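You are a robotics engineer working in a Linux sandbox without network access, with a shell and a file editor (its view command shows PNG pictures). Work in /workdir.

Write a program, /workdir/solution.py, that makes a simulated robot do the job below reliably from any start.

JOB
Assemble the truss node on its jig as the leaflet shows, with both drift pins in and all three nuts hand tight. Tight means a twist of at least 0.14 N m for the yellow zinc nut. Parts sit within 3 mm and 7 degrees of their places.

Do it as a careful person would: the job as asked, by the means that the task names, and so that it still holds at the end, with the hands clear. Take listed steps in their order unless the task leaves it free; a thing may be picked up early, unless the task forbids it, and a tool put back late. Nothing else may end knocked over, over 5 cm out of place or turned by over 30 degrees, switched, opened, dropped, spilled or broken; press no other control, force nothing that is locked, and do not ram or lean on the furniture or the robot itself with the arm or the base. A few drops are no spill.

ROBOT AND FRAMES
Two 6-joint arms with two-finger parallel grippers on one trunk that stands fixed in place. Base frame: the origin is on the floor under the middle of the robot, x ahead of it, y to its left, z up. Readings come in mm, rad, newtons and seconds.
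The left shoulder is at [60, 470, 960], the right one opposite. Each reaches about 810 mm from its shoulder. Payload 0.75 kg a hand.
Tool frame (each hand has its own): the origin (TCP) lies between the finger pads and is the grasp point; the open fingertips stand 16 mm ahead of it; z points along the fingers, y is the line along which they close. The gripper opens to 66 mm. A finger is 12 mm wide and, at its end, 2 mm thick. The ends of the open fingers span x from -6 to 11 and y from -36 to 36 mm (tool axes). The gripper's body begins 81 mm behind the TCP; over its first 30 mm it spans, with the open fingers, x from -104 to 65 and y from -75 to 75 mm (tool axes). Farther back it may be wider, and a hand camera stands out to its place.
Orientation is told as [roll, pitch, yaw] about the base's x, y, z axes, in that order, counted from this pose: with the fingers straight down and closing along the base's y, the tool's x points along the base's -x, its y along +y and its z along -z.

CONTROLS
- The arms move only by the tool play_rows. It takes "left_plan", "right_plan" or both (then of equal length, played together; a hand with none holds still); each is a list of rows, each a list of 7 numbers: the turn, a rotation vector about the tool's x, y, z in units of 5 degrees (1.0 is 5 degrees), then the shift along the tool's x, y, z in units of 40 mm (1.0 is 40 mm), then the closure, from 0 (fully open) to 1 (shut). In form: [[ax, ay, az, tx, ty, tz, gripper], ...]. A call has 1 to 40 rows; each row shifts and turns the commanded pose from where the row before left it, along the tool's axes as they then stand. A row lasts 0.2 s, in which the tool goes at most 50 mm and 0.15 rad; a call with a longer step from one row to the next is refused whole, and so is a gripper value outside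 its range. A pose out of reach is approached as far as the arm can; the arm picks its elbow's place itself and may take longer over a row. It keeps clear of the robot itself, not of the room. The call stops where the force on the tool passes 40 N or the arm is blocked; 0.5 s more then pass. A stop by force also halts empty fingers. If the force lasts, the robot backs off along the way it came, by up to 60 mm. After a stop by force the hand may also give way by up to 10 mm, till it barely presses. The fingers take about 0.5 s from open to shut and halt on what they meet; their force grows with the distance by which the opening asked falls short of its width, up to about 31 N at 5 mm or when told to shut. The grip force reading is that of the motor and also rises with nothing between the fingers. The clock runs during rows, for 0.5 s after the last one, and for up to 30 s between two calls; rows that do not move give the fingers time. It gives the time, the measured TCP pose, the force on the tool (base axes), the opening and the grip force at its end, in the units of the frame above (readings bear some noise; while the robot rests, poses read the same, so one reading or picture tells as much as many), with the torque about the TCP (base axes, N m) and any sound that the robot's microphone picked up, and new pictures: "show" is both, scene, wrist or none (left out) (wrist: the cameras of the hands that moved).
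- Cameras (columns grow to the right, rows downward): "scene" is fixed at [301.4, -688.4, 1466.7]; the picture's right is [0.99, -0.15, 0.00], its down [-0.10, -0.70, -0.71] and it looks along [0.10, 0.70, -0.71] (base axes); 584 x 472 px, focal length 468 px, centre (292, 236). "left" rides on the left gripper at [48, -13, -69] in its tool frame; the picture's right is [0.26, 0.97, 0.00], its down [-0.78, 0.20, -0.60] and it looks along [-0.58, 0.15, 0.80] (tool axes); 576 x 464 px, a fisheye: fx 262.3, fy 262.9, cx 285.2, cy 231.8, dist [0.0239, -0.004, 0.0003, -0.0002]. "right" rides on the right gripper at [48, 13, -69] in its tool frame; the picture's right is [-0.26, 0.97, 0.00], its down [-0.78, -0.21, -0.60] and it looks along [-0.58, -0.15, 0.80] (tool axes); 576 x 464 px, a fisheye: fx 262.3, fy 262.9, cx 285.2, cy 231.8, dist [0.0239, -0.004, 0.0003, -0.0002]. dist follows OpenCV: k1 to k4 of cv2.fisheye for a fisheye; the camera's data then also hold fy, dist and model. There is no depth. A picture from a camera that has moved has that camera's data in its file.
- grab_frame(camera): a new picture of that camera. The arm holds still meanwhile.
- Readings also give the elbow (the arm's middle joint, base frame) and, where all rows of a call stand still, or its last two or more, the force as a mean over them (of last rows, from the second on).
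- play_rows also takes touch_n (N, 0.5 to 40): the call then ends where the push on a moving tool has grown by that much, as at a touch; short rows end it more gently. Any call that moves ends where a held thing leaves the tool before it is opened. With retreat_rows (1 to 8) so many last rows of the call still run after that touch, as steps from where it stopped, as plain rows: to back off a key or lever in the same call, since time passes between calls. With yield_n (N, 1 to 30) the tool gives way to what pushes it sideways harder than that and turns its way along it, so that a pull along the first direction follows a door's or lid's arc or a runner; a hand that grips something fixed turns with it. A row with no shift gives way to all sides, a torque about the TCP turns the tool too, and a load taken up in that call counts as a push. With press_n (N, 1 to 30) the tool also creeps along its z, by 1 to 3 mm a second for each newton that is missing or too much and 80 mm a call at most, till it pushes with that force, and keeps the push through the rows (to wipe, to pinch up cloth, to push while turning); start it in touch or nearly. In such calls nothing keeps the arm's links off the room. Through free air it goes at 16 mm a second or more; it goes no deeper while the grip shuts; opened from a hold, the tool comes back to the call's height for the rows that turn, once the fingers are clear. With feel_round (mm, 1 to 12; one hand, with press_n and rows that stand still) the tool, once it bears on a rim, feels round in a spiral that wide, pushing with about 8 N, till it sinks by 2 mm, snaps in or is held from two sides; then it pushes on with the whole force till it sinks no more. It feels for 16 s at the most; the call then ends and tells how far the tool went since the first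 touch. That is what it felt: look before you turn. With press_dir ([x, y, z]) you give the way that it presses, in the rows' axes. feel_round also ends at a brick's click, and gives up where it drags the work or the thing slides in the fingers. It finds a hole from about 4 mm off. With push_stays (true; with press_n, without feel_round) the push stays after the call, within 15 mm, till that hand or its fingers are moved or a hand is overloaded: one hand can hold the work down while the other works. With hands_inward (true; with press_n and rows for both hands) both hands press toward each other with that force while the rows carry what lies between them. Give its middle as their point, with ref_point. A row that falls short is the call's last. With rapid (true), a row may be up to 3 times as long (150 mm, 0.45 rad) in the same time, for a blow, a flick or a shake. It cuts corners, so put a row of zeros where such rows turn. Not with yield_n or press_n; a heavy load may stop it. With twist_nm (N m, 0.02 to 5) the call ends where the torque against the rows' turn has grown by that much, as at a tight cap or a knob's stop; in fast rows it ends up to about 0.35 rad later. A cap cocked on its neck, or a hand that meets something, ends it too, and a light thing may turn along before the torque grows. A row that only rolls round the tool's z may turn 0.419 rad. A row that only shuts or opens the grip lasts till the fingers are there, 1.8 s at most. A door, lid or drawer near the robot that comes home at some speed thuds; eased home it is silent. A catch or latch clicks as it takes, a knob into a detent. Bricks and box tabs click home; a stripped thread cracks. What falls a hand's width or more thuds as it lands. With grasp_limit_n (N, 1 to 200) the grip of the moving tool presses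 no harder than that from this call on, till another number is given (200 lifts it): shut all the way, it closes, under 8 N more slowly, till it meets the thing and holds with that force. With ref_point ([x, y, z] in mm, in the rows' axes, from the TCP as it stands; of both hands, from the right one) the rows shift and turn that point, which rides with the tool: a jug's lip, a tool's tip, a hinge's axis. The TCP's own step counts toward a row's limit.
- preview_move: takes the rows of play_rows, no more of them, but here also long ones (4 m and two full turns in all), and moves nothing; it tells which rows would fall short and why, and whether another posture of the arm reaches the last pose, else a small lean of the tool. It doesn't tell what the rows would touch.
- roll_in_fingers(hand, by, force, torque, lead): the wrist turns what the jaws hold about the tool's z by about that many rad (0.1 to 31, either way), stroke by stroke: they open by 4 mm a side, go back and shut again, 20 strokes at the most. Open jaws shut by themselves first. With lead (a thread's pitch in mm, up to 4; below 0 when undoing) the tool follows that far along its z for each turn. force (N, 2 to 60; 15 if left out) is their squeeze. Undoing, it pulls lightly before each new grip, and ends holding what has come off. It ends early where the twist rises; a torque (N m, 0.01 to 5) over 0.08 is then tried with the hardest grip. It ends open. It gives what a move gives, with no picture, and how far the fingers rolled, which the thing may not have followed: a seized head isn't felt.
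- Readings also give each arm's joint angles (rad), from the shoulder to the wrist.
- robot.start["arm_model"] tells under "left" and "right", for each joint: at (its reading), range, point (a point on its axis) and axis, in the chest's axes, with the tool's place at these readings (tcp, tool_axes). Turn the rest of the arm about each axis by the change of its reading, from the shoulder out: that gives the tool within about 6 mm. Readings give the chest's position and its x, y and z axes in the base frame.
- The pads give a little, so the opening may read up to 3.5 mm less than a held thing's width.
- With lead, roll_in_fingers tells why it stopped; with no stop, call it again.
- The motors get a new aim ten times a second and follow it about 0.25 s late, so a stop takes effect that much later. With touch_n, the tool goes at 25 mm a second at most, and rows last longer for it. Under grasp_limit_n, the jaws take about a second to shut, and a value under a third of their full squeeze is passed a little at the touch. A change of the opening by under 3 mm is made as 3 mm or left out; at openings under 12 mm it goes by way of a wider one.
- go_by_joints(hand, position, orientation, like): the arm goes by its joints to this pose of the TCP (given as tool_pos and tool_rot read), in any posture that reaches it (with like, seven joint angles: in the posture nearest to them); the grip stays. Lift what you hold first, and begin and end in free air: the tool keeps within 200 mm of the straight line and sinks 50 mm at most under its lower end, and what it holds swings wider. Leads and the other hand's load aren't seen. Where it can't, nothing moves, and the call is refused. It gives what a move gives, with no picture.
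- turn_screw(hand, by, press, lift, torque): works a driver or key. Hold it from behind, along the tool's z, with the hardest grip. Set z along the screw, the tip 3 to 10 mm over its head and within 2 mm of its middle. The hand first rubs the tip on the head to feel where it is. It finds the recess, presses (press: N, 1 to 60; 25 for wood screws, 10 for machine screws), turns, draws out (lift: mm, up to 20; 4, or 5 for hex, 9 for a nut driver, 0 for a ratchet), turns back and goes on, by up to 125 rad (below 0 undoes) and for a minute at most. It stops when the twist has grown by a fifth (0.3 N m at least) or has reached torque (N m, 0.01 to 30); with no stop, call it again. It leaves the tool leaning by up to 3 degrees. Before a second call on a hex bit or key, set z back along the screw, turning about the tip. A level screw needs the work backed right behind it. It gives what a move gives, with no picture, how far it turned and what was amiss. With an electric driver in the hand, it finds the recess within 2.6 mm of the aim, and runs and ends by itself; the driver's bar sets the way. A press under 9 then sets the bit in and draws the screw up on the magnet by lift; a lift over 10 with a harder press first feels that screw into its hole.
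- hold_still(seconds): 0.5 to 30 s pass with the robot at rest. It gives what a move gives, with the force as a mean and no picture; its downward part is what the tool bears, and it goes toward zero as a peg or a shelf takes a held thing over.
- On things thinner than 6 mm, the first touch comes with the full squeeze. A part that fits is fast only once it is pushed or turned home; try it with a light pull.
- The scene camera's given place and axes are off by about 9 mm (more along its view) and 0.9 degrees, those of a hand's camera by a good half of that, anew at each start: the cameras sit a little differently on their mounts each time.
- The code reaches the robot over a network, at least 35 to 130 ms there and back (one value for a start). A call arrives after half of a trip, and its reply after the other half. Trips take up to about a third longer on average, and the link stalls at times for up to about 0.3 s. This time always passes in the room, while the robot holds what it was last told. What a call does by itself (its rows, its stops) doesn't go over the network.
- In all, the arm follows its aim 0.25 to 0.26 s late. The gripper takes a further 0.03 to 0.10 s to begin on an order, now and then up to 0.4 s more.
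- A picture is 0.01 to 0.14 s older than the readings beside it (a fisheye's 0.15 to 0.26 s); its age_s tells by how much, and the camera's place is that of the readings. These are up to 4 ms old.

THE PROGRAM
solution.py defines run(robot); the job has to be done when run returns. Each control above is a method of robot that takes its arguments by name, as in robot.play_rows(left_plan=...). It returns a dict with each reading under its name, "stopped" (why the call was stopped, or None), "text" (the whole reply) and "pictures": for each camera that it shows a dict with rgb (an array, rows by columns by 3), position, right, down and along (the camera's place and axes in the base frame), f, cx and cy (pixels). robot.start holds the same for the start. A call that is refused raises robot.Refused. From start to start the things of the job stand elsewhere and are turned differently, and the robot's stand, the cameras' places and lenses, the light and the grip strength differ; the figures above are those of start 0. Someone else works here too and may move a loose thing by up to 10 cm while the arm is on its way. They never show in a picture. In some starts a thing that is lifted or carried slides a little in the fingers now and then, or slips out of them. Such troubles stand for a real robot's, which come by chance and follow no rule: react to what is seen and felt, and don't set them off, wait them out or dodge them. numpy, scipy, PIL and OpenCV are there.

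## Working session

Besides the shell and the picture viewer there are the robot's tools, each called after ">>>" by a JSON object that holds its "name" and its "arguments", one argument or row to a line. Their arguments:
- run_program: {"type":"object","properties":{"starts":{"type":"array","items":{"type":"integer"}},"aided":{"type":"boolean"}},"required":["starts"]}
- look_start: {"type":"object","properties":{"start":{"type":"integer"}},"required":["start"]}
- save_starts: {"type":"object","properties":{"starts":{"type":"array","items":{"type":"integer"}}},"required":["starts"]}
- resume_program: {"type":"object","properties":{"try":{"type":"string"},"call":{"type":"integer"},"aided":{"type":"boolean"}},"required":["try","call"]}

Start 0 reads:
t: 0.0
left_tool_pos: [277.5, 78.4, 1053.3]
left_tool_rot: [0.012, 0.009, -0.004]
left_contact_force: [-0.3, -0.9, 0.5]
left_ft_torque: [0.02, 0.03, -0.03]
left_width: 66.1
left_gripper_force: 0.1
left_joint angles: [1.063, 0.325, 0.0, 1.154, 0.002, 1.679, 1.058]
left_elbow: [134.0, 337.0, 1225.0]
right_tool_pos: [261.3, -123.5, 1088.3]
right_tool_rot: [-0.014, 0.005, 0.004]
right_contact_force: [0.0, -0.1, 0.3]
right_ft_torque: [0.02, -0.01, 0.03]
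right_width: 66.1
right_gripper_force: 0.0
right_joint angles: [1.045, 0.159, 0.0, 1.272, -0.003, 1.724, 1.042]
right_elbow: [112.9, -377.9, 1246.9]
chest position: [0.0, 0.0, 960.0]
chest axes: [[1.0, 0.0, 0.0], [0.0, 1.0, 0.0], [0.0, 0.0, 1.0]]
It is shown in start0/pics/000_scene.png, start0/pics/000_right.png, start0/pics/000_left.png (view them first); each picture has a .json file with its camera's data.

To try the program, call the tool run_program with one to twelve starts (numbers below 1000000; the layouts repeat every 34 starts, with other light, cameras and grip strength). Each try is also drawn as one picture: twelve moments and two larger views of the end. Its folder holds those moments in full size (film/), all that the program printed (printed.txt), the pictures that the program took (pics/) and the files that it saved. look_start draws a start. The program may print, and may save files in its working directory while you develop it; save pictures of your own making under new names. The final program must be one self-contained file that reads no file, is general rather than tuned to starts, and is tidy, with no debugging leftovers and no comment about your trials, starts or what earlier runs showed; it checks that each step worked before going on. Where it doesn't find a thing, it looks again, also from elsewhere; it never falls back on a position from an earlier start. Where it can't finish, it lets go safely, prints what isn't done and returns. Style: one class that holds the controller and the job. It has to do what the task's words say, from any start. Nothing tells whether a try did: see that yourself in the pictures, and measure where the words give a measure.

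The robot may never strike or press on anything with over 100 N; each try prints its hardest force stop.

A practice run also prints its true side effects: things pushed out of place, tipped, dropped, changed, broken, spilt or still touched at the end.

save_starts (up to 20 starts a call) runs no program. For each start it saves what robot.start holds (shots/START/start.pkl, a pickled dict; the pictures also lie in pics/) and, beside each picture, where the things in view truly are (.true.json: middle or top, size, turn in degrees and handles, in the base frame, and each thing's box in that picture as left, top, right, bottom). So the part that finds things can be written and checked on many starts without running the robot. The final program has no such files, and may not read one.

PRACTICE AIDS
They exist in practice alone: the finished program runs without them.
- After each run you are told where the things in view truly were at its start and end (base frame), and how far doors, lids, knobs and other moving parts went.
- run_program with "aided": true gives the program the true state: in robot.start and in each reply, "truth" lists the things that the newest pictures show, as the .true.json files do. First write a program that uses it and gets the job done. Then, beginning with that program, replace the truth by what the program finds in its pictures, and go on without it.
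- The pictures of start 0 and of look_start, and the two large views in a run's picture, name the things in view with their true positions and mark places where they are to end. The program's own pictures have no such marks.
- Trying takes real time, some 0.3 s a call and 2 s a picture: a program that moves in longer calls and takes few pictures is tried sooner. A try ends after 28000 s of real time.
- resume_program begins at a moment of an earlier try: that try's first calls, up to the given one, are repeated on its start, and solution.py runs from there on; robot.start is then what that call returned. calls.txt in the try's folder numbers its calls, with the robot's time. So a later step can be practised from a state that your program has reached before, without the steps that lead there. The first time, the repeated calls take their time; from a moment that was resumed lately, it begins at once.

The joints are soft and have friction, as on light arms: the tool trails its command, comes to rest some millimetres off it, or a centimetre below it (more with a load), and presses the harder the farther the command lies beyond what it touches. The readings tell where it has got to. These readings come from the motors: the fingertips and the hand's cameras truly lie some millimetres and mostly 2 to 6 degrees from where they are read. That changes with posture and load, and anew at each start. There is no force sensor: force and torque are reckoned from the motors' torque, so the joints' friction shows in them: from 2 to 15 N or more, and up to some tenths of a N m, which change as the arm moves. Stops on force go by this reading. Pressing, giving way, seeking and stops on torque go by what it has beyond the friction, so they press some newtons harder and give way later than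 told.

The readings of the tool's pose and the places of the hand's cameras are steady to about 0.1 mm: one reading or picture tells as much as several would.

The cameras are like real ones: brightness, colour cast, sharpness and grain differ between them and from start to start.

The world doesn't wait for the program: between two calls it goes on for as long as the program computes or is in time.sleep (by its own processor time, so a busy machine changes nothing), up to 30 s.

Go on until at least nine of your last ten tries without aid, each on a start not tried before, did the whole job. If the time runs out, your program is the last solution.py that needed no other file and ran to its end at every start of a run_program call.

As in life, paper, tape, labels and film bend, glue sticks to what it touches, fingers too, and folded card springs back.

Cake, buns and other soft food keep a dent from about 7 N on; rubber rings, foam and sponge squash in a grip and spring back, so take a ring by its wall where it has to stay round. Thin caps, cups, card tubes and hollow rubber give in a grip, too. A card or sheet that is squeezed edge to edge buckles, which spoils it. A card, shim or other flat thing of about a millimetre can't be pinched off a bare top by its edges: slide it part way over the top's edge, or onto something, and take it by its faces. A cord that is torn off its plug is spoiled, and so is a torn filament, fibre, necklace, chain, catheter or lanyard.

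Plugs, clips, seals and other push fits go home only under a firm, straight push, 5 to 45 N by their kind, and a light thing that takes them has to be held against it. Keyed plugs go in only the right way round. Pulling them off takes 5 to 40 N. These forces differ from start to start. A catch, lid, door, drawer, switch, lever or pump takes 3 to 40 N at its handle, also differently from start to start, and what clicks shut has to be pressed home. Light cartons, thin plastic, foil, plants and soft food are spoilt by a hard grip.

```bash
cd /workdir; ls -laR . | head -50; cat start0/pics/*.json; nproc; free -g; python3 -V; pip list 2>/dev/null
```

```text
.:
total 16
drwxr-xr-x  4 agent agent 4096 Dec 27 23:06 .
drwxr-xr-x 22 root  root  4096 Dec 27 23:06 ..
drwxr-xr-x  2 agent agent 4096 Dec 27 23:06 pics
drwxr-xr-x  3 agent agent 4096 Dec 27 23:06 start0

./pics:
total 8
drwxr-xr-x 2 agent agent 4096 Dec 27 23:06 .
drwxr-xr-x 4 agent agent 4096 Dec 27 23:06 ..

./start0:
total 12
drwxr-xr-x 3 agent agent 4096 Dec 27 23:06 .
drwxr-xr-x 4 agent agent 4096 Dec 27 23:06 ..
drwxr-xr-x 2 agent agent 4096 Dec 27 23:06 pics

./start0/pics:
total 1184
drwxr-xr-x 2 agent agent   4096 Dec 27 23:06 .
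drwxr-xr-x 3 agent agent   4096 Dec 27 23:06 ..
-rw-r--r-- 1 agent agent    271 Jan  1  1970 000_left.json
-rw-r--r-- 1 agent agent 400951 Jan  1  1970 000_left.png
-rw-r--r-- 1 agent agent    274 Jan  1  1970 000_right.json
-rw-r--r-- 1 agent agent 405164 Jan  1  1970 000_right.png
-rw-r--r-- 1 agent agent    196 Jan  1  1970 000_scene.json
-rw-r--r-- 1 agent agent 385011 Jan  1  1970 000_scene.png
{"position": [231.1, 65.2, 1123.4], "right": [-0.2517, 0.9678, 0.0148], "down": [0.7817, 0.1943, 0.5926], "along": [0.5706, 0.1607, -0.8053], "f": 262.3, "cx": 285.2, "cy": 231.8, "fy": 262.9, "dist": [0.0239, -0.004, 0.0003, -0.0002], "model": "fisheye", "age_s": 0.179}{"position": [212.7, -109.2, 1158.3], "right": [0.2533, 0.9673, -0.0152], "down": [0.779, -0.1947, 0.5961], "along": [0.5736, -0.1628, -0.8028], "f": 262.3, "cx": 285.2, "cy": 231.8, "fy": 262.9, "dist": [0.0239, -0.004, 0.0003, -0.0002], "model": "fisheye", "age_s": 0.254}{"position": [301.4, -688.4, 1466.7], "right": [0.9891, -0.1476, 0.0], "down": [-0.1044, -0.6997, -0.7068], "along": [0.1043, 0.699, -0.7074], "f": 468.2, "cx": 292.0, "cy": 236.0, "age_s": 0.122}2
               total        used        free      shared  buff/cache   available
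Mem:               3           0           3           0           0           3
Swap:              0           0           0
Python 3.13.15
```

View /workdir/start0/pics/000_scene.png

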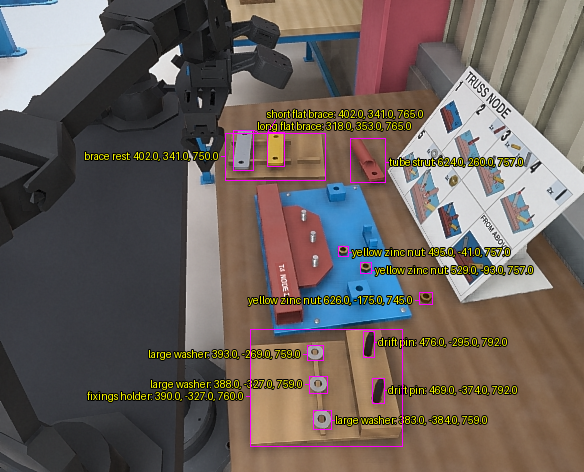

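View /workdir/start0/pics/000_right.png

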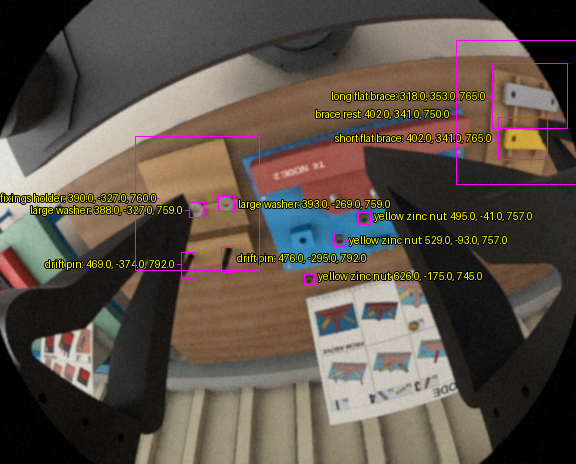

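View /workdir/start0/pics/000_left.png

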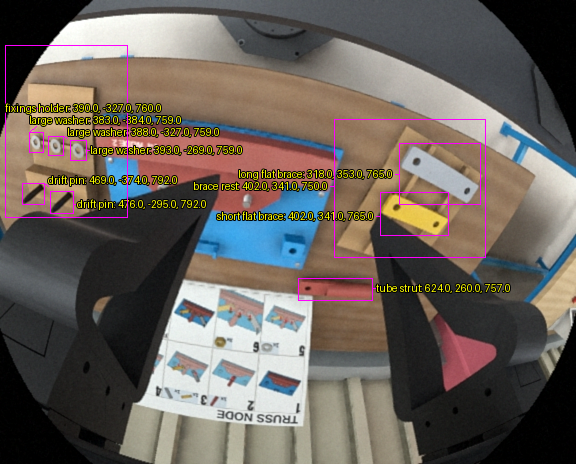

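>>> {"name": "save_starts", "arguments": {
  "starts": [0,1,2,3,4,5,6,7,8,9,10,11,12,13,14,15,16,17,18,19]
}}

```text
shots/0: start.pkl, pics/000_scene.true.json, pics/000_right.true.json, pics/000_left.true.json
shots/1: start.pkl, pics/000_scene.true.json, pics/000_right.true.json, pics/000_left.true.json
shots/2: start.pkl, pics/000_scene.true.json, pics/000_right.true.json, pics/000_left.true.json
shots/3: start.pkl, pics/000_scene.true.json, pics/000_right.true.json, pics/000_left.true.json
shots/4: start.pkl, pics/000_scene.true.json, pics/000_right.true.json, pics/000_left.true.json
shots/5: start.pkl, pics/000_scene.true.json, pics/000_right.true.json, pics/000_left.true.json
shots/6: start.pkl, pics/000_scene.true.json, pics/000_right.true.json, pics/000_left.true.json
shots/7: start.pkl, pics/000_scene.true.json, pics/000_right.true.json, pics/000_left.true.json
shots/8: start.pkl, pics/000_scene.true.json, pics/000_right.true.json, pics/000_left.true.json
shots/9: start.pkl, pics/000_scene.true.json, pics/000_right.true.json, pics/000_left.true.json
shots/10: start.pkl, pics/000_scene.true.json, pics/000_right.true.json, pics/000_left.true.json
shots/11: start.pkl, pics/000_scene.true.json, pics/000_right.true.json, pics/000_left.true.json
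shots/12: start.pkl, pics/000_scene.true.json, pics/000_right.true.json, pics/000_left.true.json
shots/13: start.pkl, pics/000_scene.true.json, pics/000_right.true.json, pics/000_left.true.json
shots/14: start.pkl, pics/000_scene.true.json, pics/000_right.true.json, pics/000_left.true.json
shots/15: start.pkl, pics/000_scene.true.json, pics/000_right.true.json, pics/000_left.true.json
shots/16: start.pkl, pics/000_scene.true.json, pics/000_right.true.json, pics/000_left.true.json
shots/17: start.pkl, pics/000_scene.true.json, pics/000_right.true.json, pics/000_left.true.json
shots/18: start.pkl, pics/000_scene.true.json, pics/000_right.true.json, pics/000_left.true.json
shots/19: start.pkl, pics/000_scene.true.json, pics/000_right.true.json, pics/000_left.true.json
```

>>> {"name": "look_start", "arguments": {
  "start": 1
}}

```text
t: 0.0
left_tool_pos: [341.4, 88.4, 1039.5]
left_tool_rot: [0.014, 0.011, -0.005]
left_contact_force: [1.5, -0.4, 0.1]
left_ft_torque: [0.02, -0.01, -0.05]
left_width: 66.1
left_gripper_force: 0.1
left_joint angles: [0.935, 0.431, 0.0, 1.035, 0.0, 1.695, 0.93]
left_elbow: [166.0, 325.9, 1207.9]
right_tool_pos: [346.4, -233.0, 1062.7]
right_tool_rot: [-0.009, 0.011, 0.002]
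right_contact_force: [-0.4, 0.0, 0.4]
right_ft_torque: [-0.04, 0.02, 0.02]
right_width: 66.1
right_gripper_force: 0.1
right_joint angles: [0.691, 0.051, 0.0, 1.501, 0.0, 1.604, 0.688]
right_elbow: [117.9, -422.1, 1257.0]
chest position: [-0.0, -0.0, 960.1]
chest axes: [[1.0, 0.0, 0.0], [0.0, 1.0, 0.0], [0.0, 0.0, 1.0]]
pictures: runs/002_start1/pics/000_scene.png, runs/002_start1/pics/000_right.png, runs/002_start1/pics/000_left.png
```

>>> {"name": "save_starts", "arguments": {
  "starts": [20,21,22,23,24,25,26,27,28,29,30,31,32,33]
}}

```text
shots/20: start.pkl, pics/000_scene.true.json, pics/000_right.true.json, pics/000_left.true.json
shots/21: start.pkl, pics/000_scene.true.json, pics/000_right.true.json, pics/000_left.true.json
shots/22: start.pkl, pics/000_scene.true.json, pics/000_right.true.json, pics/000_left.true.json
shots/23: start.pkl, pics/000_scene.true.json, pics/000_right.true.json, pics/000_left.true.json
shots/24: start.pkl, pics/000_scene.true.json, pics/000_right.true.json, pics/000_left.true.json
shots/25: start.pkl, pics/000_scene.true.json, pics/000_right.true.json, pics/000_left.true.json
shots/26: start.pkl, pics/000_scene.true.json, pics/000_right.true.json, pics/000_left.true.json
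shots/27: start.pkl, pics/000_scene.true.json, pics/000_right.true.json, pics/000_left.true.json
shots/28: start.pkl, pics/000_scene.true.json, pics/000_right.true.json, pics/000_left.true.json
shots/29: start.pkl, pics/000_scene.true.json, pics/000_right.true.json, pics/000_left.true.json
shots/30: start.pkl, pics/000_scene.true.json, pics/000_right.true.json, pics/000_left.true.json
shots/31: start.pkl, pics/000_scene.true.json, pics/000_right.true.json, pics/000_left.true.json
shots/32: start.pkl, pics/000_scene.true.json, pics/000_right.true.json, pics/000_left.true.json
shots/33: start.pkl, pics/000_scene.true.json, pics/000_right.true.json, pics/000_left.true.json
```

```bash
cd /workdir; ls -R shots/0; cat shots/0/pics/000_scene.true.json; python3 -c "
import pickle
d=pickle.load(open('shots/0/start.pkl','rb'))
for k,v in d.items():
    if k=='pictures':
        for c,p in v.items(): print(c,{a:(b if a!='rgb' else b.shape) for a,b in p.items()})
    else: print(k,':',v)
"; python3 -c "
import numpy, scipy, cv2, PIL; print(numpy.__version__, scipy.__version__, cv2.__version__, PIL.__version__)
import importlib
for m in ['matplotlib','torch','sklearn','numba','mujoco','skimage']:
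    try: importlib.import_module(m); print(m,'yes')
    except Exception as e: print(m,'no')
"; which gcc g++ cc
```

```text
shots/0:
pics
start.pkl

shots/0/pics:
000_left.json
000_left.png
000_left.true.json
000_right.json
000_right.png
000_right.true.json
000_scene.json
000_scene.png
000_scene.true.json
{"time_s": 0.0, "things": [{"name": "long flat brace", "centre": [318.0, 353.0, 765.0], "size": [170.0, 40.0, 8.0], "yaw": -98.0, "tilt": 0, "foot_top_z": [761.0, 769.0], "box": [233, 130, 253, 170]}, {"name": "short flat brace", "centre": [402.0, 341.0, 765.0], "size": [140.0, 40.0, 8.0], "yaw": -98.0, "tilt": 0, "foot_top_z": [761.0, 769.0], "box": [267, 132, 284, 166]}, {"name": "tube strut", "centre": [624.0, 260.0, 757.0], "size": [40.0, 160.0, 34.0], "yaw": 4.0, "tilt": 0, "foot_top_z": [740.0, 774.0], "box": [350, 138, 385, 182]}, {"name": "drift pin", "centre": [476.0, -295.0, 792.0], "size": [13.0, 13.0, 85.0], "yaw": -95.0, "tilt": 0, "foot_top_z": [750.0, 835.0], "box": [363, 331, 374, 357]}, {"name": "drift pin", "centre": [469.0, -374.0, 792.0], "size": [13.0, 13.0, 85.0], "yaw": -95.0, "tilt": 0, "foot_top_z": [750.0, 835.0], "box": [372, 378, 384, 403]}, {"name": "large washer", "centre": [393.0, -269.0, 759.0], "size": [28.0, 28.0, 3.0], "yaw": -95.0, "tilt": 0, "foot_top_z": [758.0, 761.0], "box": [307, 345, 323, 360]}, {"name": "large washer", "centre": [388.0, -327.0, 759.0], "size": [28.0, 28.0, 3.0], "yaw": -95.0, "tilt": 0, "foot_top_z": [758.0, 761.0], "box": [309, 376, 327, 393]}, {"name": "large washer", "centre": [383.0, -384.0, 759.0], "size": [28.0, 28.0, 3.0], "yaw": -95.0, "tilt": 0, "foot_top_z": [758.0, 761.0], "box": [313, 410, 331, 429]}, {"name": "yellow zinc nut", "centre": [495.0, -41.0, 757.0], "size": [19.0, 22.0, 10.0], "yaw": -89.0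, "tilt": 0, "foot_top_z": [752.0, 762.0], "box": [338, 246, 348, 256]}, {"name": "yellow zinc nut", "centre": [626.0, -175.0, 745.0], "size": [19.0, 22.0, 10.0], "yaw": -173.0, "tilt": 0, "foot_top_z": [740.0, 750.0], "box": [419, 292, 432, 304]}, {"name": "yellow zinc nut", "centre": [529.0, -93.0, 757.0], "size": [19.0, 22.0, 10.0], "yaw": 176.0, "tilt": 0, "foot_top_z": [752.0, 762.0], "box": [360, 262, 371, 273]}, {"name": "brace rest", "centre": [402.0, 341.0, 750.0], "size": [200.0, 250.0, 21.0], "yaw": -98.0, "tilt": 0, "foot_top_z": [740.0, 761.0], "box": [225, 133, 325, 180]}, {"name": "fixings holder", "centre": [390.0, -327.0, 760.0], "size": [170.0, 225.0, 40.0], "yaw": -95.0, "tilt": 0, "foot_top_z": [740.0, 780.0], "box": [250, 329, 402, 446]}]}stopped : None
text : t: 0.0
left_tool_pos: [277.5, 78.4, 1053.3]
left_tool_rot: [0.012, 0.009, -0.004]
left_contact_force: [-0.3, -0.9, 0.5]
left_ft_torque: [0.02, 0.03, -0.03]
left_width: 66.1
left_gripper_force: 0.1
left_joint angles: [1.063, 0.325, 0.0, 1.154, 0.002, 1.679, 1.058]
left_elbow: [134.0, 337.0, 1225.0]
right_tool_pos: [261.3, -123.5, 1088.3]
right_tool_rot: [-0.014, 0.005, 0.004]
right_contact_force: [0.0, -0.1, 0.3]
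right_ft_torque: [0.02, -0.01, 0.03]
right_width: 66.1
right_gripper_force: 0.0
right_joint angles: [1.045, 0.159, 0.0, 1.272, -0.003, 1.724, 1.042]
right_elbow: [112.9, -377.9, 1246.9]
chest position: [0.0, 0.0, 960.0]
chest axes: [[1.0, 0.0, 0.0], [0.0, 1.0, 0.0], [0.0, 0.0, 1.0]]
t : 0.0
left_tool_pos : [277.5, 78.4, 1053.3]
left_tool_rot : [0.012, 0.009, -0.004]
left_contact_force : [-0.3, -0.9, 0.5]
left_ft_torque : [0.02, 0.03, -0.03]
left_width : 66.1
left_gripper_force : 0.1
left_joint angles : [1.063, 0.325, 0.0, 1.154, 0.002, 1.679, 1.058]
left_elbow : [134.0, 337.0, 1225.0]
right_tool_pos : [261.3, -123.5, 1088.3]
right_tool_rot : [-0.014, 0.005, 0.004]
right_contact_force : [0.0, -0.1, 0.3]
right_ft_torque : [0.02, -0.01, 0.03]
right_width : 66.1
right_gripper_force : 0.0
right_joint angles : [1.045, 0.159, 0.0, 1.272, -0.003, 1.724, 1.042]
right_elbow : [112.9, -377.9, 1246.9]
chest position : [0.0, 0.0, 960.0]
chest axes : [[1.0, 0.0, 0.0], [0.0, 1.0, 0.0], [0.0, 0.0, 1.0]]
scene {'position': array([ 301.4, -688.4, 1466.7]), 'right': array([ 0.9891, -0.1476,  0.    ]), 'down': array([-0.1044, -0.6997, -0.7068]), 'along': array([ 0.1043,  0.699 , -0.7074]), 'f': 468.2, 'cx': 292.0, 'cy': 236.0, 'age_s': 0.122, 'rgb': (472, 584, 3)}
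right {'position': array([ 212.7, -109.2, 1158.3]), 'right': array([ 0.2533,  0.9673, -0.0152]), 'down': array([ 0.779 , -0.1947,  0.5961]), 'along': array([ 0.5736, -0.1628, -0.8028]), 'f': 262.3, 'cx': 285.2, 'cy': 231.8, 'fy': 262.9, 'dist': array([ 0.0239, -0.004 ,  0.0003, -0.0002]), 'model': 'fisheye', 'age_s': 0.254, 'rgb': (464, 576, 3)}
left {'position': array([ 231.1,   65.2, 1123.4]), 'right': array([-0.2517,  0.9678,  0.0148]), 'down': array([0.7817, 0.1943, 0.5926]), 'along': array([ 0.5706,  0.1607, -0.8053]), 'f': 262.3, 'cx': 285.2, 'cy': 231.8, 'fy': 262.9, 'dist': array([ 0.0239, -0.004 ,  0.0003, -0.0002]), 'model': 'fisheye', 'age_s': 0.179, 'rgb': (464, 576, 3)}
arm_model : {'left': {'at': [1.06273, 0.32515, 0.0, 1.15279, 0.00209, 1.67936, 1.05802], 'range': [[-3.05433, 3.05433], [-1.81514, 1.22173], [0.0, 0.0], [0.03491, 3.10669], [-3.05433, 3.05433], [-1.8326, 2.19911], [-3.05433, 3.05433]], 'point': [[60.0, 470.0, -48.1], [60.0, 470.0, 0.0], [60.0, 470.0, 0.0], [134.1, 337.0, 265.3], [231.0, 163.0, 283.8], [279.4, 76.0, 293.0], [278.4, 77.3, 188.3]], 'axis': [[0.0, 0.0, -1.0], [0.8737, 0.4865, 0.0], [0.0, 0.0, 0.0], [0.8737, 0.4865, 0.0], [-0.4844, 0.8699, -0.0926], [0.8738, 0.4863, -0.002], [0.0094, -0.0128, 0.9999]], 'slides': [False, False, False, False, False, False, False], 'tcp': [277.6, 78.5, 93.3], 'tool_axes': [[-1.0, 0.0041, 0.0087], [0.0043, 0.9999, 0.0127], [-0.0086, 0.0128, -0.9999]]}, 'right': {'at': [1.04598, 0.15952, 0.0, 1.27252, -0.00279, 1.72473, 1.04196], 'range': [[-3.05433, 3.05433], [-1.81514, 1.22173], [0.0, 0.0], [0.03491, 3.10669], [-3.05433, 3.05433], [-1.8326, 2.19911], [-3.05433, 3.05433]], 'point': [[60.0, -470.0, -48.0], [60.0, -470.0, 0.0], [60.0, -470.0, 0.0], [113.3, -377.9, 286.7], [212.6, -206.5, 314.4], [262.2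, -120.8, 328.2], [261.7, -122.3, 223.5]], 'axis': [[0.0, 0.0, 1.0], [-0.8654, 0.5011, 0.0], [0.0, 0.0, 0.0], [-0.8654, 0.5011, 0.0], [0.4962, 0.8571, 0.1384], [-0.8652, 0.5014, -0.0028], [-0.0052, -0.0144, -0.9999]], 'slides': [False, False, False, False, False, False, False], 'tcp': [261.2, -123.6, 128.5], 'tool_axes': [[-1.0, -0.0027, 0.0044], [-0.0028, 0.9999, -0.0144], [-0.0044, -0.0144, -0.9999]]}}
2.3.5 1.16.1 4.12.0 12.3.0
matplotlib no
torch no
sklearn no
numba no
mujoco yes
skimage nowhich: no gcc in (/usr/local/sbin:/usr/local/bin:/usr/sbin:/usr/bin:/sbin:/bin)
which: no g++ in (/usr/local/sbin:/usr/local/bin:/usr/sbin:/usr/bin:/sbin:/bin)
which: no cc in (/usr/local/sbin:/usr/local/bin:/usr/sbin:/usr/bin:/sbin:/bin)
```

View /workdir/runs/002_start1/pics/000_scene.png

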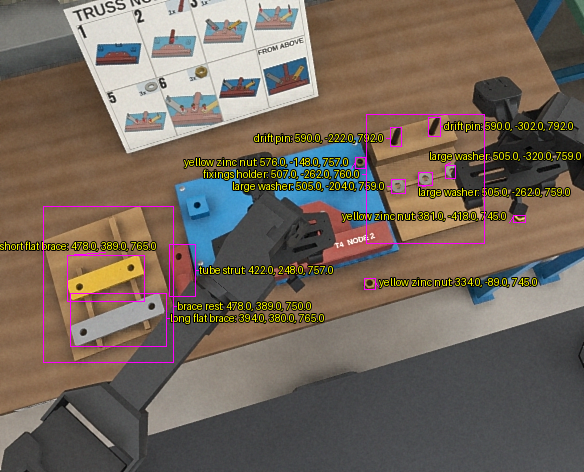

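```bash
cd /workdir; mkdir -p tmp; cat > montage.py <<'E'
import sys, numpy as np, cv2
def montage(files, out, cols=3, scale=1.0, labels=None):
    ims=[]
    for i,f in enumerate(files):
        im=cv2.imread(f) if isinstance(f,str) else f.copy()
        if scale!=1: im=cv2.resize(im,None,fx=scale,fy=scale,interpolation=cv2.INTER_AREA if scale<1 else cv2.INTER_CUBIC)
        cv2.putText(im,str(labels[i]) if labels else (f if isinstance(f,str) else str(i))[-30:],(4,14),0,0.45,(0,255,255),1)
        ims.append(im)
    h=max(i.shape[0] for i in ims); w=max(i.shape[1] for i in ims)
    rows=(len(ims)+cols-1)//cols
    M=np.zeros((rows*h,cols*w,3),np.uint8)
    for k,im in enumerate(ims):
        r,c=divmod(k,cols); M[r*h:r*h+im.shape[0],c*w:c*w+im.shape[1]]=im
    cv2.imwrite(out,M)
if __name__=='__main__':
    montage(sys.argv[4:],sys.argv[1],int(sys.argv[2]),float(sys.argv[3]))
E
python3 montage.py tmp/m0.png 3 1 $(for i in 0 1 2 3 4 5 6 7 8; do echo shots/$i/pics/000_scene.png; done)
python3 montage.py tmp/m1.png 3 1 $(for i in 9 10 11 12 13 14 15 16 17; do echo shots/$i/pics/000_scene.png; done)
python3 - <<'E'
import json,pickle
for s in range(34):
    d=pickle.load(open(f'shots/{s}/start.pkl','rb'))
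    T={}
    for c in ['scene','left','right']:
        for t in json.load(open(f'shots/{s}/pics/000_{c}.true.json'))['things']:
            T[(t['name'],tuple(t['centre']))]=t
    print(s,'cam',d['scene']['position'],d['scene']['f'],d['left_tool_pos'],d['right_tool_pos'], d['chest position'])
    for k,t in sorted(T.items()): print('    ',t['name'],t['centre'],t['size'],t['yaw'],t['tilt'])
E
```

```text
Traceback (most recent call last):
  File "<stdin>", line 8, in <module>
KeyError: 'scene'
```

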